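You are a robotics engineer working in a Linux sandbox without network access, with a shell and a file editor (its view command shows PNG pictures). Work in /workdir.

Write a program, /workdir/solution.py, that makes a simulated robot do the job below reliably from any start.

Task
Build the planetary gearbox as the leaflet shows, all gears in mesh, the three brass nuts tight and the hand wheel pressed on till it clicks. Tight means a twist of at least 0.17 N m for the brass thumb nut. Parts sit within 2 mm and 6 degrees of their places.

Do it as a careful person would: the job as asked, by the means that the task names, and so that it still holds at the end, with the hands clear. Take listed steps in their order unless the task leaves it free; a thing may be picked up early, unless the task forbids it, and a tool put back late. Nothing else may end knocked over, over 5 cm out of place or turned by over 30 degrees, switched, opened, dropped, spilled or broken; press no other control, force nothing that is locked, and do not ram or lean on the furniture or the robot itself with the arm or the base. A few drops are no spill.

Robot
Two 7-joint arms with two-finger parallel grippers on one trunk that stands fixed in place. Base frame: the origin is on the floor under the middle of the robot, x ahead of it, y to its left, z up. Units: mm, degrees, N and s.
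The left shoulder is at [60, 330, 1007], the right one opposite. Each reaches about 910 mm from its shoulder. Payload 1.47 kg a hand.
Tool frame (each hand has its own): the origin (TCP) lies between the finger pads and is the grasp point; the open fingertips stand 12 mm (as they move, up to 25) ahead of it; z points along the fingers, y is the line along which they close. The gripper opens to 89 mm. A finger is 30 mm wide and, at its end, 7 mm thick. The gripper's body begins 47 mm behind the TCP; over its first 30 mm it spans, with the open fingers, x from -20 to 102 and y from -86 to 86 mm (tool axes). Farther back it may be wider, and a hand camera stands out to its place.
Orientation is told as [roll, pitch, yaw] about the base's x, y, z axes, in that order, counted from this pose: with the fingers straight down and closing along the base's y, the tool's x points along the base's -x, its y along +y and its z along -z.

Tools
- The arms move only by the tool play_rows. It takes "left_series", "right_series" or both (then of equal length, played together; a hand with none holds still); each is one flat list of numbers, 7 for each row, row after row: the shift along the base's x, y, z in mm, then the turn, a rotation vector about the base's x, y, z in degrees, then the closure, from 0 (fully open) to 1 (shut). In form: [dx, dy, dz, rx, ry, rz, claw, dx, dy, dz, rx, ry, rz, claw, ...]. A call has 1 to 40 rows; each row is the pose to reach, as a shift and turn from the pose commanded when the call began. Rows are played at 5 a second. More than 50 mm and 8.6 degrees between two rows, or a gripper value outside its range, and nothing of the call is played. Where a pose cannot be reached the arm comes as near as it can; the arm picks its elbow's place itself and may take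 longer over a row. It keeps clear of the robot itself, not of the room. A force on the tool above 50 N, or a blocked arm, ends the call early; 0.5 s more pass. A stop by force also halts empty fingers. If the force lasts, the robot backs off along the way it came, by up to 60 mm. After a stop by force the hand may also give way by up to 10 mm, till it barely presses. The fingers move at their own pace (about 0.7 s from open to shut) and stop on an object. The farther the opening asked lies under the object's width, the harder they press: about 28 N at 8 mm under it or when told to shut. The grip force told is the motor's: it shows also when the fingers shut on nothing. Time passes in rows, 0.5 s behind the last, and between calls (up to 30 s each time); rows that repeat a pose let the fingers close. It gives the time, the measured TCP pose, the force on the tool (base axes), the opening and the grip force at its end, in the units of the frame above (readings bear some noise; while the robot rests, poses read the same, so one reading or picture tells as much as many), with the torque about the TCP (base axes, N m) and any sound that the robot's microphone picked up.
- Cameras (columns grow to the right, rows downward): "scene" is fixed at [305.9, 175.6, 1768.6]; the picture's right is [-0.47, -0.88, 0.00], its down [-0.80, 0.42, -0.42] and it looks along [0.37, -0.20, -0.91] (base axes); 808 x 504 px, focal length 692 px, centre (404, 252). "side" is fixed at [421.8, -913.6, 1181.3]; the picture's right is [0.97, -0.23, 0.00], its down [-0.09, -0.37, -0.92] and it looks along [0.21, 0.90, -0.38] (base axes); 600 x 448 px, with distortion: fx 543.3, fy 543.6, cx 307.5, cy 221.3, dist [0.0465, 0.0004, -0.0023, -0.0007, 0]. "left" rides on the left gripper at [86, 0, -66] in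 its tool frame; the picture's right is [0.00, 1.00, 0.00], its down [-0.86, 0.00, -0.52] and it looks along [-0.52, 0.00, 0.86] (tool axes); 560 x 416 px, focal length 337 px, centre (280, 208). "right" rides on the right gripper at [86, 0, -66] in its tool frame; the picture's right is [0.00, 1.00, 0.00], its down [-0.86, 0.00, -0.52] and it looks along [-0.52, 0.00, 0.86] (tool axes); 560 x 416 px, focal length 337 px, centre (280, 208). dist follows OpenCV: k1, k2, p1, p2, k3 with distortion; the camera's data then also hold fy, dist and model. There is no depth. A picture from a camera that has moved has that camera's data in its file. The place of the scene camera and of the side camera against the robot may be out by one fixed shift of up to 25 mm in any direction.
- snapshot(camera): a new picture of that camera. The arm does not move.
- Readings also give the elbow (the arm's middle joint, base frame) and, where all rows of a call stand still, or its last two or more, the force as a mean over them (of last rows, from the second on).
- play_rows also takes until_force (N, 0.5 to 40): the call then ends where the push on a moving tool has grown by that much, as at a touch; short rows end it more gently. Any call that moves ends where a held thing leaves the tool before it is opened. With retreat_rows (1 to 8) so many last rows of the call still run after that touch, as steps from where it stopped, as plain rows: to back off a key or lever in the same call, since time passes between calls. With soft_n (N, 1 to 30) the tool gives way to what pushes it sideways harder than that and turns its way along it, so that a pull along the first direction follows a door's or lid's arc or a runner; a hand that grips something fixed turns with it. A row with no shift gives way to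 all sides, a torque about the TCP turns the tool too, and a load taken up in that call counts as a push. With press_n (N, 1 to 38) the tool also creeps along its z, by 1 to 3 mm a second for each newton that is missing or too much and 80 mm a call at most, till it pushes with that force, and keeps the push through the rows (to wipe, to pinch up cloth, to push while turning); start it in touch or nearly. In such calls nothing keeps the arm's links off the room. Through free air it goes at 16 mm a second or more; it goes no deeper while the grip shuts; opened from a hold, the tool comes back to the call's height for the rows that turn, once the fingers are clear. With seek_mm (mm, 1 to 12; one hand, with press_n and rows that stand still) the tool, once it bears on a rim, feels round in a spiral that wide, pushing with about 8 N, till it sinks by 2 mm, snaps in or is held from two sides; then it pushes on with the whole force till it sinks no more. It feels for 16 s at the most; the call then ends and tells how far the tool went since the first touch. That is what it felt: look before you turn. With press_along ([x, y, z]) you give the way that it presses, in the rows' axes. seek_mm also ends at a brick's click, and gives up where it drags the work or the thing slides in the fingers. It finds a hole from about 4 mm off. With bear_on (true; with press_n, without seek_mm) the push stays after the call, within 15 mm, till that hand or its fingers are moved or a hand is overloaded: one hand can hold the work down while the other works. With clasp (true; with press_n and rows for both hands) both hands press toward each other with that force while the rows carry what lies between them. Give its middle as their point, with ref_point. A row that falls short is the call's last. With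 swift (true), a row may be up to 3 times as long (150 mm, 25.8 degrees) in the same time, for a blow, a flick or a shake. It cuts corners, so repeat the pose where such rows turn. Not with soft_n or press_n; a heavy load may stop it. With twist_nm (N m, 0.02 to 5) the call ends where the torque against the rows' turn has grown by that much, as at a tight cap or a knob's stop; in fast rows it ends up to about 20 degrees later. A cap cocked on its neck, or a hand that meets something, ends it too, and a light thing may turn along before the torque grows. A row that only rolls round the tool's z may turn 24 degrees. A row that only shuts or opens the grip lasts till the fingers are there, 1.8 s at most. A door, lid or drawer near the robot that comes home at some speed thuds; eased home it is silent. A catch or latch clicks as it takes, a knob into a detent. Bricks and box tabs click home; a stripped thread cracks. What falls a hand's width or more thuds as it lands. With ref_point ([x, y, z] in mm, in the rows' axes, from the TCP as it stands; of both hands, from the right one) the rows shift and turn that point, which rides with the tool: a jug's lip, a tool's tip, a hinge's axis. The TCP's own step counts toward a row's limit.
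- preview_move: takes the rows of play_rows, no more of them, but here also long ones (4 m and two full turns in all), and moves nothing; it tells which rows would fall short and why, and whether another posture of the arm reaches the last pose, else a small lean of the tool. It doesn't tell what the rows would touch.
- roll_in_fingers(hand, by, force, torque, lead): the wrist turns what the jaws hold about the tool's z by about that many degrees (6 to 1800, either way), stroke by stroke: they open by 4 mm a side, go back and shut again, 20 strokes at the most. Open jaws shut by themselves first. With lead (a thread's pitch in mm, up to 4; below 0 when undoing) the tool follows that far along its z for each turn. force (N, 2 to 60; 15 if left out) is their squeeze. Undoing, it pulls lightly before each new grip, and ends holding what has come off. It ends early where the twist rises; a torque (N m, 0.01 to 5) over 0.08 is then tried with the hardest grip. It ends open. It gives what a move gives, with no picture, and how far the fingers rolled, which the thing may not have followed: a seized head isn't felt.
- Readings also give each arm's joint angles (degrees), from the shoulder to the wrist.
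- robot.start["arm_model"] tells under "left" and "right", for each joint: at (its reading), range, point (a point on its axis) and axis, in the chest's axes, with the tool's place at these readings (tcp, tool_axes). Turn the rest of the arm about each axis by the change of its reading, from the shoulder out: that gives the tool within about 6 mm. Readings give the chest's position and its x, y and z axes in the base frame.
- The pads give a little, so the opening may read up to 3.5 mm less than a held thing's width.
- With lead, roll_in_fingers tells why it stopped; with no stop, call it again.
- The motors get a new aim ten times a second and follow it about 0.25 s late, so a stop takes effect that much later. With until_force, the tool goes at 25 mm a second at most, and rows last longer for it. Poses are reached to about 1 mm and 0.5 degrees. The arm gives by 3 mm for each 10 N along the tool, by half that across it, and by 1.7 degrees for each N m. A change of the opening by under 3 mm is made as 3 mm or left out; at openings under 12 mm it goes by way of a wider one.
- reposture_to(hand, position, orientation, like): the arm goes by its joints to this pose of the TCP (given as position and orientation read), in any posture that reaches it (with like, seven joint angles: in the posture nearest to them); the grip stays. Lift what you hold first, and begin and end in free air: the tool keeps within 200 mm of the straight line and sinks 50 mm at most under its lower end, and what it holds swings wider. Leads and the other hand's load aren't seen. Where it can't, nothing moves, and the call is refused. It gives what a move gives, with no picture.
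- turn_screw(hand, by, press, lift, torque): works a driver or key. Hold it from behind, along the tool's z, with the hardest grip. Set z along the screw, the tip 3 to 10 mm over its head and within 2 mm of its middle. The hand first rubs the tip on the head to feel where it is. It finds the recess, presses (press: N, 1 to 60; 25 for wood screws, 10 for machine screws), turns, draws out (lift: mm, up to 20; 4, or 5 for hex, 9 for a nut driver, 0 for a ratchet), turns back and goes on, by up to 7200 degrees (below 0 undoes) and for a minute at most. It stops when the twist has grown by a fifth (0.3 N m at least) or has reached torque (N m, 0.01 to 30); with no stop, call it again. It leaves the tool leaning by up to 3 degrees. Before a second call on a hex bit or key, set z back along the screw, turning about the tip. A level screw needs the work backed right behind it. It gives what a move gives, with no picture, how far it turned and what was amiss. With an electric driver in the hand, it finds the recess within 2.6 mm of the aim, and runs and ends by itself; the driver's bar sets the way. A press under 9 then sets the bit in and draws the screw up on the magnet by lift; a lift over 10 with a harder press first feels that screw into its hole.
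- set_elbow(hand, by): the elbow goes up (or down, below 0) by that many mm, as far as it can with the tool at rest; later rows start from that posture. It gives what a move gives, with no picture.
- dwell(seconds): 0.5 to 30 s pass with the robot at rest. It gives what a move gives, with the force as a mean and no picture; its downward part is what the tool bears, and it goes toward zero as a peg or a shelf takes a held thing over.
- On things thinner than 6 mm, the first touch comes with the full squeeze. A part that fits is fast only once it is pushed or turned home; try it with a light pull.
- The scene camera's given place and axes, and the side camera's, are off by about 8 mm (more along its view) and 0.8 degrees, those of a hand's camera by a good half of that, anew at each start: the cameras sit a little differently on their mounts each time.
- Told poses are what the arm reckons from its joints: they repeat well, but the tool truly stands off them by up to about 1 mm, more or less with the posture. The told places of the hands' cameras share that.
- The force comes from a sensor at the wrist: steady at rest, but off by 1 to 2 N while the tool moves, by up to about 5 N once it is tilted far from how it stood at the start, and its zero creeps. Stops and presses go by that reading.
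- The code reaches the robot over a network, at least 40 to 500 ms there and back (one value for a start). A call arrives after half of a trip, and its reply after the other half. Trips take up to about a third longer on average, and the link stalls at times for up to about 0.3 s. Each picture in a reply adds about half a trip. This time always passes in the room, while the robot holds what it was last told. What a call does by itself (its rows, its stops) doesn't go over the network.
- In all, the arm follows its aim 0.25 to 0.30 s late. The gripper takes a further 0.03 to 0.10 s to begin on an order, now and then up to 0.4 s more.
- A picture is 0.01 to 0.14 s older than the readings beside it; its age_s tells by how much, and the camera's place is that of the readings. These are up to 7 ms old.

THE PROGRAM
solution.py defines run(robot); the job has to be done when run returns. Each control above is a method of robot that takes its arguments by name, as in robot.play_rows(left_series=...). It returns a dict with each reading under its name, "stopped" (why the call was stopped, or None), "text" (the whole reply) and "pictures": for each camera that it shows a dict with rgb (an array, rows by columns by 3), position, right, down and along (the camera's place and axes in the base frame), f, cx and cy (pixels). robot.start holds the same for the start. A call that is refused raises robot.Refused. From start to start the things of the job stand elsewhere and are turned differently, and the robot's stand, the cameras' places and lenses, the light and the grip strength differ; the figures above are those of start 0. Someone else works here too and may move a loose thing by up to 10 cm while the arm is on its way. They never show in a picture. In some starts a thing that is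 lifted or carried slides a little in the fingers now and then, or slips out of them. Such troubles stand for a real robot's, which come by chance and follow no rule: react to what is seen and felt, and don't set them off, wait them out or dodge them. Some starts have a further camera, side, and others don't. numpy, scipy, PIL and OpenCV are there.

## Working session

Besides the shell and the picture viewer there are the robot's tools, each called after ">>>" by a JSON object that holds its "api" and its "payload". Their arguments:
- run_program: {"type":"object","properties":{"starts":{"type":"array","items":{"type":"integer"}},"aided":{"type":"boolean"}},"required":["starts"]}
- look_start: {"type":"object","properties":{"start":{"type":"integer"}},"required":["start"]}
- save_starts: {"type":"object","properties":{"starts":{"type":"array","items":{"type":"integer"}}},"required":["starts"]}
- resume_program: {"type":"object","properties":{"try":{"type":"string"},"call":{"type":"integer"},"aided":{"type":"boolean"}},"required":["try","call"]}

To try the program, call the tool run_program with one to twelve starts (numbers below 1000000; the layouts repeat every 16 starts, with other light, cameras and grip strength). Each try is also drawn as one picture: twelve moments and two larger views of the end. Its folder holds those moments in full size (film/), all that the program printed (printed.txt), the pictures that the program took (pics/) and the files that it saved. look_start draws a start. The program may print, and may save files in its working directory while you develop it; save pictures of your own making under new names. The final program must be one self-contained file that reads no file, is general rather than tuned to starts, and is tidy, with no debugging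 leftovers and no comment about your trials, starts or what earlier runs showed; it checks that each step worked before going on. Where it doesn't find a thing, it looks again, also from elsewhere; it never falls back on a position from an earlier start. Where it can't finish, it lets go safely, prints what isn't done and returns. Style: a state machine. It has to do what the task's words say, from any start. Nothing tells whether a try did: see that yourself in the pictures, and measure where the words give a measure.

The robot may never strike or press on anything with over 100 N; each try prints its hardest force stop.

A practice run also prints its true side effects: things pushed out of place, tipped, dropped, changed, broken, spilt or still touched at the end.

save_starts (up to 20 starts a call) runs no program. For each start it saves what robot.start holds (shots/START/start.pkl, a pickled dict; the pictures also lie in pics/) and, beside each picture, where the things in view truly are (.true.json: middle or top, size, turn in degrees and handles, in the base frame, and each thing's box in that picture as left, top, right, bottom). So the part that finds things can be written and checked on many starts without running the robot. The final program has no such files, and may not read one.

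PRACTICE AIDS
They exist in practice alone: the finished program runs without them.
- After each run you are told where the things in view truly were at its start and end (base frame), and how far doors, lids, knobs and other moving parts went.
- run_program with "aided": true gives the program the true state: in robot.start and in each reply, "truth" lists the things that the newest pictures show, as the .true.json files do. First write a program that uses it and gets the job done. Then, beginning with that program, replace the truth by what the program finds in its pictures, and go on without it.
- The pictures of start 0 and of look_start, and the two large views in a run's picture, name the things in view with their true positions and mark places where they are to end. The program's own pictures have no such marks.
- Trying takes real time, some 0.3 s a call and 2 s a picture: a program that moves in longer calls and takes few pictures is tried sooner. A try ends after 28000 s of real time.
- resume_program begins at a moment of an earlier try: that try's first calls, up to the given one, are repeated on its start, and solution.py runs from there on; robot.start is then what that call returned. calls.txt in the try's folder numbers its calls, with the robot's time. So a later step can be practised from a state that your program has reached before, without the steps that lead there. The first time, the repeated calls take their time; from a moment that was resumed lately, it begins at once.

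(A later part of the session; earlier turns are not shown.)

```bash
cd /workdir/dev/src; cat 10_geom.py 20_models.py
```

```text
import functools
import itertools

import cv2
import numpy as np
from scipy.spatial.transform import Rotation

# ---------------------------------------------------------------- geometry
# Lengths are in mm and angles in degrees. A pose is a 4 x 4 matrix.

norm = np.linalg.norm
UP = np.array([0.0, 0.0, 1.0])
FLAT = np.array([1.0, 1.0, 0.0])
TOOL_AT_REST = np.diag([-1.0, 1.0, -1.0])
HANGING = np.diag([1.0, -1.0, -1.0])


def vec(*values):
    return np.array(values, float)


def unit(v):
    return v / max(norm(v), 1e-9)


def wrap(angle, period=360.0):
    return (angle + period / 2) % period - period / 2


def bearing_of(v):
    return np.degrees(np.arctan2(v[1], v[0]))


def polar(radius, angle, z=0.0):
    return vec(radius * np.cos(np.radians(angle)), radius * np.sin(np.radians(angle)), z)


def turn(rotvec):
    return cv2.Rodrigues(np.radians(np.asarray(rotvec, float)))[0]


def rotvec_of(matrix):
    return Rotation.from_matrix(matrix).as_rotvec(degrees=True)


def frame(place=(0, 0, 0), axes=None):
    pose = np.eye(4)
    pose[:3, 3] = place
    if axes is not None:
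        pose[:3, :3] = axes
    return pose


def spin(angle):
    return frame(axes=turn(UP * angle))


def shifted(pose, shift):
    return frame(pose[:3, 3] + shift, pose[:3, :3])


def inverse(pose):
    return frame(-pose[:3, 3] @ pose[:3, :3], pose[:3, :3].T)


def carry(pose, points):
    return points @ pose[:3, :3].T + pose[:3, 3]


def swing_to(axis):
    """The shortest turn, as a rotation vector, that brings the vertical onto an axis."""
    side = vec(-axis[1], axis[0], 0)
    angle = np.degrees(np.arctan2(norm(side), axis[2]))
    return angle * (unit(side) if norm(side) > 1e-9 else vec(1, 0, 0))


def split(axes):
    """Axes as a heading about the vertical and a swing away from it."""
    swing = swing_to(axes[:, 2])
    return bearing_of((turn(-swing) @ axes)[:, 0]), swing


def join(heading, swing=(0, 0, 0)):
    return turn(swing) @ turn(UP * heading)


def heading_of(pose):
    return split(pose[:3, :3])[0]


def level_pose(pose):
    return frame(pose[:3, 3], join(heading_of(pose)))


def tilt_of(pose):
    return np.degrees(np.arccos(np.clip(pose[2, 2], -1, 1)))


def tool_axes(heading, swing=(0, 0, 0)):
    """Axes of a hand that points down, its camera toward the heading, then swung."""
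    return join(heading, swing) @ HANGING


def angle_between(a, b):
    return np.degrees(np.arccos(np.clip(unit(a) @ unit(b), -1, 1)))
# ---------------------------------------------------------------- shapes of the parts

STUD_CIRCLE = 46.1
PIN_CIRCLE = 21.65
TOOTH_PITCH = 30.0
BOARD_HALF = vec(147, 317)
BOARD_THICKNESS = 14.0
LEAFLET_SIZE = vec(410, 297)
LEAFLET_LEAN = 30.0
SQUARE = np.array([(1.0, 1, 0), (-1, 1, 0), (-1, -1, 0), (1, -1, 0)])


def thirds(radius):
    return [polar(radius, angle) for angle in (0, 120, 240)]


class Shape:
    """A part's edges and solid cylinders. Its origin is the middle of its foot, z is its axis."""

    def __init__(self, name, height, period=None, reversible=False):
        self.name = name
        self.height = height
        self.period = period
        self.reversible = reversible
        self.points = np.zeros((0, 3))
        self.tangents = np.zeros((0, 3))
        self.walls = []
        self.solids = np.zeros((0, 6))
        self.skin = np.zeros((0, 3))

    def add(self, points, tangents):
        self.points = np.vstack([self.points, points])
        self.tangents = np.vstack([self.tangents, tangents])

    def circle(self, radius, z, at=(0, 0), count=None, phase=0.0):
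        count = count or int(np.clip(radius * 3, 10, 80))
        a = (np.arange(count) + phase) * 2 * np.pi / count
        self.add(np.c_[at[0] + radius * np.cos(a), at[1] + radius * np.sin(a), 0 * a + z],
                 np.c_[-np.sin(a), np.cos(a), 0 * a])

    def line(self, start, end, count):
        steps = (np.arange(count)[:, None] + 0.5) / count
        self.add(start + (end - start) * steps, np.tile(unit(end - start), (count, 1)))

    def polygon(self, corners, count):
        for k in range(len(corners)):
            self.line(vec(*corners[k - 1]), vec(*corners[k]), count)

    def flanks(self, teeth, tip, root, z, count):
        """Both flanks of each tooth; tip and root are (radius, half width)."""
        for k, side in itertools.product(range(teeth), (1, -1)):
            axes = turn(UP * 360 * k / teeth)
            self.line(axes @ vec(tip[0], side * tip[1], z), axes @ vec(root[0], side * root[1], z), count)

    def wall(self, radius, low, high, at=(0, 0)):
        """A round wall, whose outline depends on where it is seen from."""
        count = int(np.clip((high - low) / 2, 3, 14))
        self.walls += [(at[0], at[1], radius, z) for z in np.linspace(low, high, count)]

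    def solid(self, radius, low, high, at=(0, 0), hole=0.0, core=None):
        """A cylinder of the part. Only its core hides things, where it has teeth."""
        self.solids = np.vstack([self.solids, [at[0], at[1], core or radius, hole, low, high]])
        count = max(6, int(radius * 2.5))
        rim = np.array([polar(1, a) for a in np.arange(count) * 360 / count])
        rings = [(radius, z) for z in np.linspace(low, high, 2 + int((high - low) / 4))]
        rings += [(r, high) for r in np.arange(radius - 4, hole, -4)]
        self.skin = np.vstack([self.skin] + [rim * r + vec(at[0], at[1], z) for r, z in rings])

    def edges_from(self, eye):
        """Edge points and their directions as seen from an eye given in the part's frame."""
        if not self.walls:
            return self.points, self.tangents
        x, y, radius, z = np.array(self.walls).T
        toward = np.arctan2(eye[1] - y, eye[0] - x)
        spread = np.arccos(np.minimum(1, radius / np.hypot(eye[0] - x, eye[1] - y)))
        outline = [np.c_[x + radius * np.cos(a), y + radius * np.sin(a), z]
                   for a in (toward + spread, toward - spread)]
        return np.vstack([self.points] + outline), np.vstack([self.tangents, np.tile(UP, (2 * len(x), 1))])

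    def hides(self, points, eye, margin=-0.25):
        """Which points, given in the part's frame, the part hides from the eye."""
        x, y, radius, hole, low, high = self.solids.T[:, :, None]
        sight = eye - points
        rise = np.where(abs(sight[:, 2]) < 1e-6, 1e-6, sight[:, 2])
        ends = np.clip([(low - margin - points[:, 2]) / rise, (high + margin - points[:, 2]) / rise], 0, 1)
        first, last = ends.min(0), ends.max(0)
        dx, dy = points[:, 0] - x, points[:, 1] - y
        nearest = -(dx * sight[:, 0] + dy * sight[:, 1]) / (sight[:, 0] ** 2 + sight[:, 1] ** 2 + 1e-9)
        at_first, at_last, closest = (np.hypot(dx + sight[:, 0] * t, dy + sight[:, 1] * t)
                                      for t in (first, last, np.clip(nearest, first, last)))
        through_hole = (hole > 0) & (np.maximum(at_first, at_last) <= hole - margin)
        return ((last > first) & (closest < radius + margin) & ~through_hole).any(0)

    def radius(self):
        return norm(self.skin[:, :2], axis=1).max()

    def size(self):
        """The radius of the ball round the part's middle that holds it."""
        return norm(self.skin - UP * self.height / 2, axis=1).max()

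    def lowest(self, pose):
        return carry(pose, self.skin)[:, 2].min()

    def middle(self, pose):
        return carry(pose, UP * self.height / 2)

    def reversed(self, pose):
        return pose @ frame(UP * self.height, turn((180, 0, 0)))


def gear_teeth(shape, height, faces):
    for z in faces:
        shape.flanks(12, (12.0, 0.02), (9.5, 1.31), z, 3)
        shape.circle(11.4, z, count=12)
        shape.circle(8.6, z, count=12, phase=0.5)
    shape.solid(12.6, 0, height, hole=3.3 if shape.reversible else 0, core=10.5)


def make_base():
    shape = Shape("base", 85.0, period=360)
    shape.polygon(SQUARE * 59.3 + UP * 10.3, 24)
    shape.circle(40.3, 36.0)
    shape.circle(16.3, 34.7)
    shape.solid(40.4, 27, 36.1, hole=16.9)
    for at in thirds(STUD_CIRCLE):
        shape.wall(2.78, 41, 79, at)
        shape.wall(7.8, 12, 31, at)
        shape.circle(2.0, 85, at)
        shape.solid(2.8, 33, 84.5, at)
        shape.circle(7.8, 35.5, at)
        shape.solid(7.8, 10, 35.5, at)
    plate = [(0, 0, 58.5, 0, 0, 9.5)] + [(x, y, 20, 0, 0, 9.5) for x, y, _ in SQUARE * 38.5]
    shape.solids = np.vstack([shape.solids, plate])
    grid = np.linspace(-60, 60, 31)
    plate = [(x, y, z) for x in grid for y in grid for z in (0, 5, 10)
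             if z == 10 or max(abs(x), abs(y)) == 60]
    shape.skin = np.vstack([shape.skin, plate])
    return shape


def make_board():
    shape = Shape("board", 0.0)
    shape.polygon(SQUARE * (*BOARD_HALF, 0), 60)
    x, y = BOARD_HALF
    rim = [(u, side * y) for u in np.arange(-x, x, 3) for side in (1, -1)]
    rim += [(side * x, v) for v in np.arange(-y, y, 3) for side in (1, -1)]
    shape.skin = np.array([(u, v, z) for u, v in rim for z in (0, -BOARD_THICKNESS / 2)])
    return shape


def make_leaflet():
    """The sheet lies in its own y-z plane, with the origin in the middle of its lower edge."""
    width, height = LEAFLET_SIZE
    shape = Shape("leaflet", height)
    shape.polygon([(0, y * width / 2, (z + 1) * height / 2) for y, z, _ in SQUARE], 40)
    shape.skin = np.array([(0, y, z) for y in np.linspace(-width / 2, width / 2, 60)
                           for z in np.linspace(0, height, 43)])
    return shape


def make_bearing(name, height, radius, seal, hole):
    shape = Shape(name, height, reversible=True)
    for z, rim in ((0, 0.3), (height, height - 0.3)):
        shape.circle(radius, rim)
        for r in (*seal, hole):
            shape.circle(r, z)
    shape.wall(radius, 1, height - 1)
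    shape.solid(radius, 0.2, height - 0.2, hole=hole)
    return shape


def make_carrier(name, height, disc):
    shape = Shape(name, height, period=120)
    for z in disc:
        shape.circle(29.05, z)
    shape.solid(29.05, *disc)
    for at in thirds(PIN_CIRCLE):
        shape.wall(3.0, disc[1] + 1, height - 1.5, at)
        shape.circle(2.1, height, at)
        shape.solid(3.0, disc[1], height - 0.5, at)
    if name == "middle carrier":
        shape.solid(12.6, 0, disc[0], core=10.5)
    else:
        shape.wall(7.4, 1, disc[0] - 1)
        shape.solid(7.4, 0, disc[0])
    return shape


def make_planet():
    shape = Shape("planet", 11.0, period=TOOTH_PITCH, reversible=True)
    gear_teeth(shape, 11.0, (0, 11.0))
    for z in (0, 11.0):
        shape.circle(3.7, z, count=20)
    return shape


def make_sun():
    shape = Shape("input sun", 49.0, period=TOOTH_PITCH)
    gear_teeth(shape, 11.5, (0, 11.5))
    shape.wall(3.9, 14, 46)
    shape.circle(2.9, 49, count=16)
    shape.solid(3.95, 11.5, 48.5)
    return shape


def add_lugs(shape, height):
    for at in thirds(STUD_CIRCLE):
        for z in (0, height):
            shape.circle(7.85, z, at)
        shape.circle(3.4, height, at, count=14)
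        shape.solid(7.85, 0, height, at, hole=3.4)


def make_ring():
    shape = Shape("ring", 18.0, period=120, reversible=True)
    for z in (0, 18.0):
        shape.circle(40.4, z)
    shape.flanks(36, (31.0, 0.0), (34.0, 1.8), 18.0, 2)
    shape.circle(30.7, 18.0, count=36)
    shape.circle(34.45, 18.0, count=36, phase=0.5)
    shape.solid(40.4, 0, 18.0, hole=31.0)
    add_lugs(shape, 18.0)
    return shape


def make_cover():
    shape = Shape("cover", 15.0, period=120)
    for radius, z in ((40.3, 0), (40.3, 5.8), (15.8, 15), (11.1, 15), (5.8, 9)):
        shape.circle(radius, z)
    shape.solid(40.3, 0, 5.8)
    shape.solid(15.8, 5.8, 15, hole=11.1)
    add_lugs(shape, 5.8)
    return shape


def make_nut():
    shape = Shape("nut", 14.2)
    for radius, z in ((11.15, 14.2), (3.15, 14.2), (11.6, 4.9), (6.0, 0), (3.15, 0)):
        shape.circle(radius, z, count=36 if radius > 7 else 16)
    shape.wall(11.8, 6, 12.7)
    shape.wall(6.0, 0.8, 4.2)
    shape.solid(11.9, 4.9, 14.2, hole=3.15, core=11.15)
    shape.solid(6.0, 0, 4.9, hole=3.15)
    return shape


def make_tube(name, height, radius, hole):
    shape = Shape(name, height, reversible=True)
    for z in (0, height):
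        shape.circle(radius, z, count=32)
        shape.circle(hole, z, count=20)
    shape.wall(radius, 1, height - 1)
    shape.solid(radius, 0, height, hole=hole)
    return shape


def make_wheel():
    shape = Shape("hand wheel", 19.5, period=TOOTH_PITCH)
    for z in (10.2, 19.5):
        shape.flanks(12, (23.7, 0.3), (21.4, 4.6), z, 3)
    shape.circle(9.5, 0)
    shape.wall(9.5, 1, 9)
    shape.solid(23.7, 10.2, 19.5, core=21.4)
    shape.solid(9.5, 0, 10.2)
    return shape


BOARD = make_board()
LEAFLET = make_leaflet()
BASE = make_base()
LARGE_BEARING = make_bearing("large bearing", 8.0, 15.85, (9.6, 13.8), 7.35)
SMALL_BEARING = make_bearing("small bearing", 7.0, 10.8, (5.55, 9.25), 3.9)
OUTPUT_CARRIER = make_carrier("output carrier", 34.0, (19.4, 24.2))
MIDDLE_CARRIER = make_carrier("middle carrier", 28.0, (12.3, 17.1))
PLANET = make_planet()
SUN = make_sun()
RING = make_ring()
COVER = make_cover()
NUT = make_nut()
SPACER = make_tube("spacer", 10.0, 7.4, 4.0)
STAND = make_tube("stand", 20.0, 15.0, 7.8)
WHEEL = make_wheel()


def fingertip(gap):
    """How far the fingertips stand ahead of the TCP at an opening."""
    return np.interp(gap, (0, 12.8, 26.8, 44.8, 66.8, 78, 89), (25, 25.4, 25.1, 23.4, 19.6, 16.4, 12.2))


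@functools.lru_cache(maxsize=64)
def gripper_boxes(gap):
    """The hand as boxes in the tool frame, each as (low corner, high corner); the camera is last."""
    tip, y = fingertip(gap), gap / 2
    finger = [(15, y, y + 7, tip - 40, tip), (7.5, y + 7, y + 13, tip - 45, tip - 9),
              (13.5, y + 3, y + 19, tip - 53, tip - 39)]
    finger += [(7, y + 3, y + 19 + 10 * k, tip - 60 - 8 * k, tip - 37 - 7.5 * k) for k in (1, 2, 3)]
    boxes = [((-x, min(s * a, s * b), low), (x, max(s * a, s * b), high))
             for x, a, b, low, high in finger for s in (1, -1)]
    boxes += [((-28, -53, -110), (28, 53, -46)), ((-55, -45, -250), (45, 45, -80)),
              ((20, -48, -95), (104, 48, -53))]
    return np.array(boxes, float)
```

```bash
cd /workdir/dev/src; cat 30_vision.py 40_arm.py
```

```text
# ---------------------------------------------------------------- pictures and edge fitting


class View:
    """A picture with its camera's place, and the hand that took it."""

    def __init__(self, picture, mount=None, tool=None, gap=0.0):
        self.rgb = picture["rgb"]
        self.focal = picture["f"]
        self.centre = vec(picture["cx"] - 0.5, picture["cy"] - 0.5)
        self.size = vec(self.rgb.shape[1], self.rgb.shape[0])
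        u, _, vt = np.linalg.svd(np.array([picture["right"], picture["down"], picture["along"]]).T)
        self.told = frame(picture["position"], u @ vt)
        self.tool = tool
        self.gap = gap
        self.tone = cv2.GaussianBlur(np.sqrt(self.rgb.astype(np.float32) + 4) * 16, (0, 0), 0.6)
        logs = cv2.GaussianBlur(np.log(self.rgb.astype(np.float32) + 6), (0, 0), 0.8)
        self.light, self.chroma = logs[..., 1], logs[..., ::2] - logs[..., 1:2]
        self.known = self.wooden = self.on_side = self.foreground = self.tints = self.likeness = None
        self.remount(np.eye(4) if mount is None else mount)

    def remount(self, mount):
        pose = self.told @ mount
        self.axes, self.eye = pose[:3, :3], pose[:3, 3]

    def project(self, points):
        local = (points - self.eye) @ self.axes
        return self.focal * local[..., :2] / np.maximum(local[..., 2:], 1.0) + self.centre

    def rays(self, pixels):
        flat = (np.asarray(pixels, float) - self.centre) / self.focal
        return np.concatenate([flat, np.ones_like(flat[..., :1])], -1) @ self.axes.T

    def on_level(self, pixels, z):
        rays = self.rays(pixels)
        return self.eye + rays * (z - self.eye[2]) / rays[..., 2:]

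    def pixels(self, step=1):
        return np.stack(np.meshgrid(*(np.arange((step - 1) / 2, n, step) for n in self.size)), -1)

    def lookup(self, image, points):
        """An image's values where the points show; nought outside it."""
        grid = np.clip(self.project(points), -9, 9999).astype(np.float32)
        return cv2.remap(image, grid[..., 0], grid[..., 1], cv2.INTER_LINEAR)

    def scale(self, place):
        """Pixels to a mm at a place."""
        return self.focal / max((place - self.eye) @ self.axes[:, 2], 20)

    def behind_fingers(self, points, margin=1.0):
        if self.tool is None:
            return np.zeros(len(points), bool)
        to_tool = inverse(self.tool)
        local, eye = carry(to_tool, points), carry(to_tool, self.eye)
        boxes = gripper_boxes(self.gap)[:-1, :, None] + vec(-margin, margin)[:, None, None]
        sight = eye - local
        ends = (boxes - local) / np.where(abs(sight) < 1e-6, 1e-6, sight)
        enter, leave = ends.min(1).max(-1), ends.max(1).min(-1)
        return ((leave > np.maximum(enter, 0)) & (enter < 1)).any(0)

    def shows(self, points, others=()):
        """Which points lie in the picture, hidden neither by the hand nor by other things."""
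        pixels = self.project(points)
        seen = (pixels > 3).all(1) & (pixels < self.size - 4).all(1) & ~self.behind_fingers(points)
        for shape, pose in others:
            to_part = inverse(pose)
            seen &= ~shape.hides(carry(to_part, points), carry(to_part, self.eye), margin=0.3)
        return seen

    def outline(self, shape, pose, others=()):
        """The part's visible edge points, with their pixels and the edges' normals in the picture."""
        eye = carry(inverse(pose), self.eye)
        local, tangents = shape.edges_from(eye)
        points = carry(pose, local)
        seen = ~shape.hides(local, eye) & self.shows(points, others)
        points, tangents = points[seen], tangents[seen] @ pose[:3, :3].T
        pixels = self.project(points)
        along = self.project(points + 0.1 * tangents) - pixels
        normals = along[:, ::-1] * (1, -1) / np.maximum(norm(along, axis=1), 1e-9)[:, None]
        return points, pixels, normals

    def sample(self, pixels):
        grid = pixels.astype(np.float32)
        return cv2.remap(self.tone, grid[..., 0], grid[..., 1], cv2.INTER_CUBIC, borderMode=cv2.BORDER_REPLICATE)

    def nearest_edges(self, pixels, normals, span):
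        """For each pixel the offset of the likeliest edge along its normal, and that edge's weight."""
        steps = np.arange(-span - 1, span + 1.01, 0.5)
        profile = self.sample(pixels[:, None] + normals[:, None] * steps[:, None])
        slope = norm(profile[:, 2:] - profile[:, :-2], axis=2) / 1.73
        before, here, after = slope[:, :-2], slope[:, 1:-1], slope[:, 2:]
        peak = (here > before) & (here >= after) & (here > 3)
        offset = steps[2:-2] + 0.25 * (before - after) / np.minimum(before - 2 * here + after, -1e-6)
        merit = np.where(peak, np.minimum(here, 25) * np.exp(-0.5 * (offset / (0.6 * span)) ** 2), 0)
        rows, best = np.arange(len(pixels)), merit.argmax(1)
        found = merit[rows, best] > 0
        return np.where(found, offset[rows, best], 0), np.where(found, np.minimum(here[rows, best], 20) / 20, 0)

    def pixel_gradient(self, points, normals):
        """How each point's pixel moves along its normal as the point moves in space."""
        local = (points - self.eye) @ self.axes
        depth = local[:, 2:]
        return (self.focal / depth * np.c_[normals, -(normals * local[:, :2]).sum(1)[:, None] / depth]) @ self.axes.T


FREE = vec(30, 30, 30, 60, 60, 60)
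LEVEL = vec(30, 30, 0.3, 0.1, 0.1, 60)


def nudged(pose, pivot, basis, step):
    """The pose shifted and turned about a pivot by a step given in the basis' axes."""
    rotation = turn(basis @ step[3:])
    return frame(pivot + basis @ step[:3] + rotation @ (pose[:3, 3] - pivot), rotation @ pose[:3, :3])


def edge_equations(view, shape, pose, others, span):
    """Visible edge points with the rate, offset and weight of each one's pull."""
    points, pixels, normals = view.outline(shape, pose, others)
    if not len(points):
        return points, points, np.zeros(0), np.zeros(0)
    return (points, view.pixel_gradient(points, normals)) + view.nearest_edges(pixels, normals, span)


def robust_step(rates, offsets, weights, span, slack, drift):
    """Least squares step with far edges played down, held back by a prior."""
    step = np.zeros(len(slack))
    prior = 1 / slack ** 2
    for scale in (0.5 * span, 0.3 * span, 0.2 * span):
        weighted = rates * (weights / (1 + ((offsets - rates @ step) / scale) ** 2))[:, None]
        step = np.linalg.solve(weighted.T @ rates + np.diag(prior), weighted.T @ offsets - prior * drift)
    return step


def fit_with_play(shape, pose, views, slack=FREE, spans=(6, 4, 3, 2, 2), others=(), basis=np.eye(3), play=0.6):
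    """Pull a part's pose onto the edges in the views. The slack is its freedom in the basis' axes.

    Each view may be out by some play; the part as each one sees it is returned too.
    """
    count = len(views)
    slack = np.r_[slack, np.full(2 * count, play if count > 1 else 1e-3)]
    drift = np.zeros(len(slack))
    for span in spans:
        pivot, found = shape.middle(pose), []
        for k, view in enumerate(views):
            shift = view.axes[:, :2] @ drift[6 + 2 * k:8 + 2 * k]
            points, rates, offsets, weights = edge_equations(view, shape, shifted(pose, shift), others, span)
            own = np.kron(np.eye(count)[k], rates @ view.axes[:, :2])
            rates = np.c_[rates @ basis, np.radians(np.cross(points - pivot - shift, rates) @ basis), own]
            found.append((rates, offsets, weights))
        step = robust_step(*(np.concatenate(column) for column in zip(*found)), span, slack, drift)
        pose, drift = nudged(pose, pivot, basis, step[:6]), drift + step
    return pose, [shifted(pose, view.axes[:, :2] @ shift) for view, shift in zip(views, drift[6:].reshape(-1, 2))]


def fit(*args, **options):
    return fit_with_play(*args, **options)[0]


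def confirmed(view, shape, pose, others=(), span=2):
    """For each visible edge point of the part, how well the view confirms it, from 0 to 1."""
    _, pixels, normals = view.outline(shape, pose, others)
    if not len(pixels):
        return np.zeros(0)
    offset, weight = view.nearest_edges(pixels, normals, span)
    return np.minimum(1, 3 * weight) * np.exp(-(offset / (0.45 * span)) ** 2)


def support(shape, pose, views, others=(), span=2):
    """The share of the part's visible edges that the views confirm."""
    shares = np.concatenate([confirmed(view, shape, pose, others, span) for view in views])
    return shares.sum() / max(len(shares), 25)


def sighting_equations(view, pose, pixels):
    """Like edge_equations, but toward the pixels at which the base's points are known to show."""
    points = np.repeat(carry(pose, BASE.points), 2, 0)
    normals = np.tile(np.eye(2), (len(pixels), 1))
    offsets = (pixels - view.project(points[::2])).ravel()
    return points, view.pixel_gradient(points, normals), offsets, np.full(len(points), 0.2)


def calibrate(views, sightings, pose, level_known):
    """Fit the base's pose and the hand camera's true mount together, from the base as seen in each view."""
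    slack = vec(30, 30, 0.001 if level_known else 30, 0.001, 0.001, 30, 6, 6, 6, 1, 1, 1)
    shown = [view.project(carry(sighting, BASE.points)) for view, sighting in zip(views, sightings)]
    mount, drift = np.eye(4), np.zeros(12)
    for span in (60, 30, 15, 6, 4, 3, 2, 2, 2):
        found = []
        for view, pixels in zip(views, shown):
            view.remount(mount)
            points, rates, offsets, weights = (sighting_equations(view, pose, pixels) if span > 10
                                               else edge_equations(view, BASE, pose, (), span))
            rates = np.c_[rates, np.radians(np.cross(points - pose[:3, 3], rates)),
                          -rates @ view.axes, -np.radians(np.cross(points - view.eye, rates) @ view.axes)]
            found.append((rates, offsets, weights))
        step = robust_step(*(np.concatenate(column) for column in zip(*found)), span, slack, drift)
        pose, drift = nudged(pose, pose[:3, 3], np.eye(3), step[:6]), drift + step
        mount = mount @ frame(step[6:9], turn(step[9:]))
    for view in views:
        view.remount(mount)
    return pose, mount
# ---------------------------------------------------------------- the arms

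WIDEST = 89.0
WRIST_TO_TCP = 247.0
WRIST_OFFSET = 76.0
UPPER_ARM, FOREARM, FOREARM_BEND = 297.7, 351.2, 12.75


class Trouble(Exception):
    """A step did not go as planned."""


class Arm:
    """One arm with its hand and hand camera."""

    def __init__(self, robot, side):
        self.robot = robot
        self.side = side
        self.sign = 1 if side == "left" else -1
        self.reply = robot.start
        self.shoulder = vec(*robot.start["chest position"]) + robot.start["arm_model"][side]["point"][0]
        self.aim = self.pose
        self.opening = min(self.gap, WIDEST)
        self.mount = np.eye(4)
        self.camera = inverse(self.pose) @ View(robot.start["pictures"][side]).told

    def reading(self, name):
        return self.reply[f"{self.side}_{name}"]

    @property
    def pose(self):
        axes = Rotation.from_euler("xyz", self.reading("orientation"), degrees=True).as_matrix()
        return frame(self.reading("position"), axes @ TOOL_AT_REST)

    @property
    def gap(self):
        return self.reading("finger_gap")

    @property
    def force(self):
        return vec(*self.reading("wrist_force"))

    def azimuth(self, place):
        return bearing_of(place - self.shoulder)

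    def spare_reach(self, tool):
        wrist = tool[:3, 3] - WRIST_TO_TCP * tool[:3, 2] - self.shoulder
        along = wrist @ tool[:3, 2]
        return UPPER_ARM + FOREARM - np.hypot(along, norm(wrist - along * tool[:3, 2]) - WRIST_OFFSET)

    def reaches(self, tool, spare=10.0, roll=148.0):
        """Whether the arm takes this pose with its elbow up and its wrist clear of its limits."""
        if self.spare_reach(tool) < spare:
            return False
        z = tool[:3, 2]
        flange = tool[:3, 3] - WRIST_TO_TCP * z - self.shoulder
        forearm = unit(flange)
        for _ in range(3):
            wrist = flange - WRIST_OFFSET * unit(forearm - (forearm @ z) * z)
            cosine = (wrist @ wrist + FOREARM ** 2 - UPPER_ARM ** 2) / (2 * norm(wrist) * FOREARM)
            droop = np.degrees(np.arccos(np.clip(cosine, -1, 1))) + FOREARM_BEND
            forearm = turn(unit(np.cross(UP, wrist)) * droop) @ unit(wrist)
        return (norm(wrist[:2]) > 230 and cosine < 0.995 and 22 < angle_between(forearm, z) < 150
                and angle_between(forearm - (forearm @ z) * z, tool[:3, 0]) < roll)

    def took(self, reply):
        """Keep the reply of a call that leaves the commanded pose where the tool stands."""
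        self.reply = reply
        self.aim = self.pose
        return reply

    def play(self, poses, opening=None, **options):
        """Play the poses as rows. Tells whether the last one was reached."""
        self.opening = self.opening if opening is None else float(np.clip(opening, 0, WIDEST))
        rows = [float(value) for pose in poses for value in (
            *(pose[:3, 3] - self.aim[:3, 3]), *rotvec_of(pose[:3, :3] @ self.aim[:3, :3].T),
            1 - self.opening / WIDEST)]
        self.took(self.robot.play_rows(**{self.side + "_series": rows}, **options))
        miss = inverse(self.pose) @ poses[-1]
        arrived = (not self.reply["stopped"] and "press_n" not in options
                   and norm(miss[:3, 3]) < 6 and norm(rotvec_of(miss[:3, :3])) < 2.5)
        if arrived and (norm(miss[:3, 3]) < 2 or norm(self.force) > 2.5):
            self.aim = poses[-1]
        return arrived

    def path(self, start, goal, stride=45.0, twist=8.0):
        """Poses along a straight line that turn the hand the way its wrist allows."""
        ends = []
        for pose in (start, goal):
            heading, swing = split(pose[:3, :3] @ HANGING)
            azimuth = self.azimuth(pose[:3, 3])
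            ends.append(np.r_[pose[:3, 3], azimuth + wrap(heading - azimuth), swing])
        change = ends[1] - ends[0]
        count = int(np.ceil(max(1, norm(change[:3]) / stride, (abs(change[3]) + norm(change[4:])) / twist)))
        steps = [ends[0] + change * k / count for k in range(1, count + 1)]
        return [frame(step[:3], tool_axes(step[3], step[4:])) for step in steps]

    def follow(self, poses, opening=None, **options):
        return all(self.play(poses[k:k + 40], opening, **options) for k in range(0, len(poses), 40))

    def move(self, goal, opening=None, stride=45.0, **options):
        return self.follow(self.path(self.aim, goal, stride), opening, **options)

    def shift(self, shift, stride=45.0, **options):
        return self.move(shifted(self.aim, shift), stride=stride, **options)

    def set_fingers(self, opening):
        self.play([self.aim] * 2, opening)

    def within_reach(self, tool):
        """The pose, drawn toward the shoulder as far as it has to be."""
        while self.spare_reach(tool) < 8:
            tool = shifted(tool, -3 * unit((tool[:3, 3] - self.shoulder) * FLAT))
        return tool

    def unload(self):
        """Rise until the hand no longer presses."""
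        for _ in range(4):
            if self.force[2] < 2:
                break
            self.play([shifted(self.aim, UP * self.force[2] * 0.65)])
        self.aim = self.pose

    def settle(self, goal, radius=1.5):
        """Circle in on a pose, which frees the joints of their friction, until the tool is truly there."""
        aim = goal
        for _ in range(3):
            swirl = [shifted(aim, polar(radius, 72 * k) * (1 - k / 12)) for k in range(13)]
            self.follow(self.path(self.aim, aim, 4.0) + swirl)
            miss = goal[:3, 3] - self.pose[:3, 3]
            if norm(miss[:2]) < 0.35 and abs(miss[2]) < 0.9:
                break
            aim = shifted(aim, np.clip(0.8 * miss, -3, 3))

    def raise_elbow(self):
        if abs(self.reading("joint angles")[2]) > 25:
            self.reply = self.robot.set_elbow(hand=self.side, by=150)

    def rest_pose(self):
        place = self.shoulder + polar(450, 20 * self.sign, -10)
        return frame(place, tool_axes(self.azimuth(place)))

    def reposture(self):
        """Go by the joints to the rest pose, with the elbow up and the wrist in the middle of its range."""
        pose = self.rest_pose()
        orientation = Rotation.from_matrix(pose[:3, :3] @ TOOL_AT_REST).as_euler("xyz", degrees=True)
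        self.took(self.robot.reposture_to(hand=self.side, position=pose[:3, 3].tolist(),
                                          orientation=orientation.tolist(), like=[-20, -10, 0, 120, 0, 68, 0]))

    def look(self):
        picture = self.robot.snapshot(camera=self.side)["pictures"][self.side]
        return View(picture, self.mount, self.pose, self.gap)

    def viewpoint(self, target, distance, heading, swing=(0, 0, 0)):
        """The hand's pose that has the target in the middle of its camera's picture."""
        axes = tool_axes(heading, swing)
        return frame(target - axes @ carry(self.camera, UP * distance), axes)

    def lean(self, place, angle):
        """The swing that lets the fingers point away from the shoulder, which adds reach."""
        return angle * np.cross(unit((place - self.shoulder) * FLAT), UP)
```

```bash
cd /workdir/dev/src; cat 50_bench.py 55_grasp.py
```

```text
# ---------------------------------------------------------------- what lies on the bench

HOUSING_TOP = 36.4
COUNTS = {PLANET: 6, RING: 2, NUT: 3}
STALE = 1.5
BOX_ALLOWANCE = vec(0.8, 0.8, 1, 1, 2, 2, 2.5, 2.5, 2.5, 2.5, 2.5, 2.5, 6, 8, 6)
BOX_CORNERS = np.array(list(itertools.product((0.0, 1.0), repeat=3)))


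class Thing:
    """A part, or some other thing, where it was last seen; doubt is how far off that may be."""

    def __init__(self, shape, pose, doubt=0.0):
        self.shape = shape
        self.pose = pose
        self.doubt = doubt

    @property
    def middle(self):
        return self.shape.middle(self.pose)


class Bench:
    """The board, the gearbox as far as it is built, and the loose things around it."""

    def __init__(self, board):
        self.board = board
        self.leaflet = None
        self.table = np.array([-BOARD_HALF - 10, BOARD_HALF + (110, 10)])
        self.base = None
        self.built = []
        self.things = []

    @property
    def level(self):
        return self.board[2, 3]

    def follow_base(self, pose):
        """Correct where the whole bench stands, now that the base's pose is better known."""
        shift = pose[:3, 3] - self.base.pose[:3, 3]
        self.board, self.leaflet = shifted(self.board, shift), shifted(self.leaflet, shift)
        self.base.pose = level_pose(pose)

    def inside(self, points):
        """How far points lie inside the board's outline."""
        return (BOARD_HALF - abs(carry(inverse(self.board), points)[..., :2])).min(-1)

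    def on_table(self, points):
        """How far points lie inside the part of the table that is looked over."""
        local = carry(inverse(self.board), points)[..., :2]
        return np.minimum(local - self.table[0], self.table[1] - local).min(-1)

    def floor(self, points):
        return np.where(self.inside(points) > 0, self.level, self.level - BOARD_THICKNESS)

    def levels(self, middles, radius):
        """The heights on which a part's lowest point may rest, each with the middles for which it can."""
        inside = self.inside(middles)
        levels = [(self.level, inside > -3), (self.level - BOARD_THICKNESS, inside < 0.6 * radius)]
        if self.base:
            over = abs(carry(inverse(self.base.pose), middles)[:, :2]).max(1) < 65
            levels += [(z, over) for z in np.arange(self.level + 10, self.top + 5, 6.5)]
        return [(level, where) for level, where in levels if where.any()]

    def gearbox(self):
        return [self.base] + [Thing(shape, self.base.pose @ seat) for shape, seat in self.built]

    @property
    def top(self):
        """The height of the gearbox's top, not counting the studs and the shaft."""
        heights = [seat[2, 3] + shape.height for shape, seat in self.built if shape is not SUN]
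        return self.level + max(heights + [HOUSING_TOP])

    def loose(self, shape):
        return [thing for thing in self.things if thing.shape is shape]

    def add(self, shape, pose):
        """Note a part; if that makes one too many of its kind, the one noted longest ago has been moved."""
        same = self.loose(shape)
        if same and len(same) + sum(item[0] is shape for item in self.built) >= COUNTS.get(shape, 1):
            same[0].doubt = STALE
        self.things.append(Thing(shape, pose))
        return self.things[-1]

    def overlaps(self, shape, pose):
        """Whether a part in this pose would take the place of something known."""
        return any(norm(thing.middle - shape.middle(pose)) < 0.5 * min(thing.shape.radius, shape.radius)
                   for thing in self.around() if thing.shape in GRIPS)

    def around(self, without=None):
        return [thing for thing in self.gearbox() + self.things if thing is not without]

    def blockers(self, place, without=None):
        """What may hide something at a place, as (shape, pose)."""
        return [(thing.shape, thing.pose) for thing in self.around(without)
                if thing.doubt < 1 and norm((thing.middle - place)[:2]) < 70 + thing.shape.radius]

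    def cloud(self, place, reach, without=None):
        """Points on everything near a place, each with its doubt as a fourth column."""
        clouds = []
        for thing in [Thing(BOARD, self.board), Thing(LEAFLET, self.leaflet, 4.0)] + self.around(without):
            points = carry(thing.pose, thing.shape.skin)
            clouds.append(np.c_[points, np.full(len(points), thing.doubt)])
        cloud = np.vstack(clouds)
        return cloud[norm(cloud[:, :2] - place[:2], axis=1) < reach]

    def clearance(self, tool, gap, cloud, load=None):
        """How much more room than it needs the hand has, with a box for its load if it has one."""
        boxes, allowance = gripper_boxes(round(gap)), BOX_ALLOWANCE
        if load is not None:
            boxes, allowance = np.vstack([boxes, load[None]]), np.r_[allowance, 1.0]
        corners = carry(tool, boxes[:, :1] + BOX_CORNERS * (boxes[:, 1:] - boxes[:, :1]))
        room = ((corners[..., 2] - self.floor(corners)).min(1) - allowance).min()
        cloud = cloud[cloud[:, 2] > corners[..., 2].min() - 25]
        if room > 0 and len(cloud):
            points = carry(inverse(tool), cloud[:, :3]).astype(np.float32)
            for (low, high), needed in zip(boxes.astype(np.float32), allowance):
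                outside = np.maximum(np.maximum(low - points, points - high), 0)
                room = min(room, (np.sqrt((outside * outside).sum(1)) - cloud[:, 3]).min() - needed)
        return room

    def route(self, arm, goal, gap, load=None, without=None):
        """Poses that lift the hand, take it across no higher than it has to be, and lower it on the goal."""
        margin, least = (15, 55) if load is None else (9, 18)
        line = [arm.aim] + arm.path(arm.aim, goal, 22.0)
        cloud = self.cloud((arm.aim[:3, 3] + goal[:3, 3]) / 2, norm((goal - arm.aim)[:2, 3]) / 2 + 170, without)
        depth = gripper_boxes(round(gap))[0] if load is None else load
        lifts = []
        for pose in line:
            near = cloud[norm(cloud[:, :2] - pose[:2, 3], axis=1) < 150]
            bottom = carry(pose, depth[0] + BOX_CORNERS * (depth[1] - depth[0]))[:, 2].min()
            lift = max(0, self.level + least - bottom)
            while lift < 200 and self.clearance(arm.within_reach(shifted(pose, UP * lift)), gap, near, load) < margin:
                lift += 10
            lifts.append(lift)
        spacing = abs(np.arange(len(line))[:, None] - np.arange(len(line)))
        lifts = (np.array(lifts) - 12 * np.maximum(spacing - 2, 0)).max(1)
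        raised = [arm.within_reach(shifted(pose, UP * lift)) for pose, lift in zip(line, lifts)]
        corners = [arm.aim] + raised + [goal]
        return [pose for a, b in zip(corners, corners[1:]) for pose in arm.path(a, b, 30.0, 8.3)]

    def viewpoints(self, arm, target, distance):
        """Poses, one for each side it can be seen from, in which the open hand looks at a target."""
        cloud, poses = self.cloud(target, 220), []
        for side in range(-135, 136, 45):
            for farther, lean in sorted(itertools.product((0, 25, 50, 80), range(0, 41, 5)), key=sum):
                pose = arm.viewpoint(target, distance + farther, arm.azimuth(target) + side, arm.lean(target, lean))
                if arm.reaches(pose) and self.clearance(pose, WIDEST, cloud) > 12:
                    poses.append(pose)
                    break
        return poses

    def free_spots(self, arm, shape, near, without=None, keep_off=()):
        """Places within easy reach of an arm where a part can be set down, the best first."""
        grid = np.array([(x, y, 0.0) for x in np.arange(35 - BOARD_HALF[0], BOARD_HALF[0], 12)
                         for y in np.arange(-BOARD_HALF[1] - 130, BOARD_HALF[1] + 131, 12)])
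        spots = carry(self.board, grid)
        spots[:, 2] = self.floor(spots)
        spots = spots[norm((spots - arm.shoulder)[:, :2], axis=1) < 680]
        room = abs(self.inside(spots)) + 8
        for thing in self.around(without) + list(keep_off):
            away = norm((spots - thing.pose[:3, 3])[:, :2], axis=1) - thing.shape.radius - thing.doubt
            room = np.minimum(room, away - (12 if thing.shape is BASE else 0))
        room -= shape.radius
        merit = np.minimum(room, 40) - 0.03 * norm(spots - near, axis=1) - 12 * (spots[:, 2] < self.level - 1)
        chosen = []
        for k in np.argsort(-merit):
            if room[k] > 10 and len(chosen) < 3 and all(norm(spots[k] - spot) > 40 for spot in chosen):
                chosen.append(spots[k])
        return chosen
# ---------------------------------------------------------------- how the parts are held


class Grip:
    """The round band by which a part is taken, and how it is best held for fitting."""

    def __init__(self, width, band, tips, every=15, first=0, topples=0):
        self.width = width
        self.band = band
        self.middle = sum(band) / 2
        self.depth = self.middle - tips
        self.angles = np.arange(first, 360, every)
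        self.topples = topples

    @property
    def opening(self):
        return min(WIDEST, self.width + 9)

    def tool(self, angle, pitch, across, depth):
        """The tool's pose in the part's frame, the band's middle lying across and deep in the pads."""
        axes = turn(UP * angle) @ turn((0, -pitch, 0)) @ HANGING
        return frame(UP * self.middle - axes @ vec(across, 0, fingertip(self.width) - depth), axes)

    def is_firm(self, pitch, across, depth):
        """Whether enough of the band lies on the pads."""
        along = np.linspace(*self.band, 25) - self.middle
        x, z = across + along * np.sin(np.radians(pitch)), depth + along * np.cos(np.radians(pitch))
        length = self.band[1] - self.band[0]
        return np.mean((abs(x) < 13.5) & (z > 0) & (z < 30)) * length >= min(0.8 * length, 4.2)


# "tips" is the fingertips' height on the part, "topples" the tilt from which it still falls upright.
GRIPS = {
    BASE: Grip(80.8, (27, 36), tips=25, every=60),
    LARGE_BEARING: Grip(31.7, (0, 8), tips=3.0, topples=35),
    SMALL_BEARING: Grip(21.6, (0, 7), tips=2.3, topples=35),
    OUTPUT_CARRIER: Grip(58.1, (19.4, 24.2), tips=18.0, every=10),
    MIDDLE_CARRIER: Grip(58.1, (12.3, 17.1), tips=11.0, every=10),
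    PLANET: Grip(24.2, (0, 11), tips=2.3, every=30, first=15, topples=30),
    SUN: Grip(7.8, (14, 48), tips=24.0),
    RING: Grip(80.8, (0, 18), tips=5.0, every=60, topples=20),
    COVER: Grip(31.6, (6, 15), tips=7.3, topples=20),
    NUT: Grip(23.6, (4.9, 14.2), tips=5.5),
    SPACER: Grip(14.8, (0, 10), tips=2.3, topples=15),
    WHEEL: Grip(46.0, (10.2, 19.5), tips=9.0, every=30, first=15),
}
ACROSS = (0, 3, -3, 5, -5, 8, -8, 10.5, -10.5)


def load_box(shape, held):
    points = carry(held, shape.skin)
    return np.array([points.min(0), points.max(0)])


def backed_off(tool, distance):
    return shifted(tool, -distance * tool[:3, 2])


def grasps(bench, arm, thing, pitches, depths, accept):
    """The best grasp of a thing that accept(held) approves of, as (cost, tool pose, accept's answer)."""
    grip, shape = GRIPS[thing.shape], thing.shape
    own = carry(thing.pose, shape.skin[norm(shape.skin[:, :2], axis=1) > grip.width / 2 + 1])
    cloud = np.vstack([bench.cloud(thing.middle, 170, thing), np.c_[own, np.zeros(len(own))]])
    options = []
    for angle, pitch in itertools.product(grip.angles, pitches):
        tool = thing.pose @ grip.tool(angle, pitch, 0, grip.depth)
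        slant, roll = 180 - tilt_of(tool), abs(90 - angle_between(tool[:3, 1], UP))
        if slant < 62 and arm.reaches(tool) and arm.reaches(shifted(backed_off(tool, 35), UP * 15), 6):
            side = abs(wrap(bearing_of(tool[:3, 0]) - arm.azimuth(tool[:3, 3])))
            cost = 0.03 * abs(pitch) + 0.02 * slant + 0.04 * roll + 0.003 * side + 8 / arm.spare_reach(tool)
            options += [(cost + 0.06 * abs(across) + 0.25 * abs(deeper), angle, pitch, across, grip.depth + deeper)
                        for across in ACROSS for deeper in depths
                        if grip.is_firm(pitch, across, grip.depth + deeper)]
    best = None
    for cost, *option in sorted(options):
        if best and cost > best[0]:
            break
        tool = thing.pose @ grip.tool(*option)
        room = 4.0
        for pose, gap in ((tool, grip.width), (tool, grip.opening), (backed_off(tool, 15), grip.opening),
                          (backed_off(tool, 35), grip.opening)):
            room = min(room, bench.clearance(pose, gap, cloud)) if room > 0 else room
        answer = accept(inverse(grip.tool(*option))) if room > 0 else None
        if answer is not None:
            cost += 0.3 * (4 - room) + answer[0]
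            if best is None or cost < best[0]:
                best = (cost, tool, answer[1])
    return best


def best_seat(bench, arm, shape, held, seats, rise, cloud):
    """Of the seats that are all the same to the gearbox, the easiest for the hand, as (cost, seat)."""
    grip, best = GRIPS[shape], None
    tools = [(bench.base.pose @ seat @ inverse(held), seat) for seat in seats]
    sides = [abs(wrap(bearing_of(tool[:3, 0]) - arm.azimuth(tool[:3, 3]))) for tool, _ in tools]
    for k in np.argsort(sides):
        tool, seat = tools[k]
        cost = 0.004 * sides[k] + 15 / max(arm.spare_reach(tool), 1)
        if (best and cost > best[0]) or not (arm.reaches(tool) and arm.reaches(shifted(tool, UP * 70), 6)):
            continue
        room = min(bench.clearance(shifted(tool, UP * (rise + up)), gap, cloud)
                   for up, gap in ((0, grip.width), (0, grip.opening), (12, grip.opening)))
        if room > 0 and (best is None or cost + 0.3 * max(0, 3 - room) < best[0]):
            best = (cost + 0.3 * max(0, 3 - room), seat)
    return best


def best_rest(bench, arm, shape, held, spots, without):
    """How to set a held part down upright on one of the spots, as (cost, tool pose)."""
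    grip = GRIPS[shape]
    pitch = np.degrees(np.arctan2(held[0, 2], -held[2, 2]))
    for rank, spot in enumerate(spots):
        cloud = bench.cloud(spot, 170, without)
        for left, drop in itertools.product(np.arange(0, grip.topples + 1, 5), (0, 1.5, 3)[:3 if grip.topples else 1]):
            for side in (0, 45, -45, 90, -90, 130, -130):
                upright = turn(-swing_to(tool_axes(0) @ held[:3, 2])) @ tool_axes(0)
                tool = frame(axes=turn(UP * (arm.azimuth(spot) + side)) @ upright @ turn((0, -np.sign(pitch) * left, 0)))
                tool = shifted(tool, (spot - shape.middle(tool @ held)) * FLAT)
                tool = shifted(tool, UP * (spot[2] + drop - shape.lowest(tool @ held)))
                if not (arm.reaches(tool) and arm.reaches(shifted(backed_off(tool, 30), UP * 20))):
                    continue
                if all(bench.clearance(tool, gap, cloud) > 0 for gap in (grip.width, grip.opening)):
                    return 0.3 * rank + 0.04 * left + 0.4 * drop, tool
                if bench.clearance(tool, grip.width, cloud[:0]) < 0:
                    break
    return None
```

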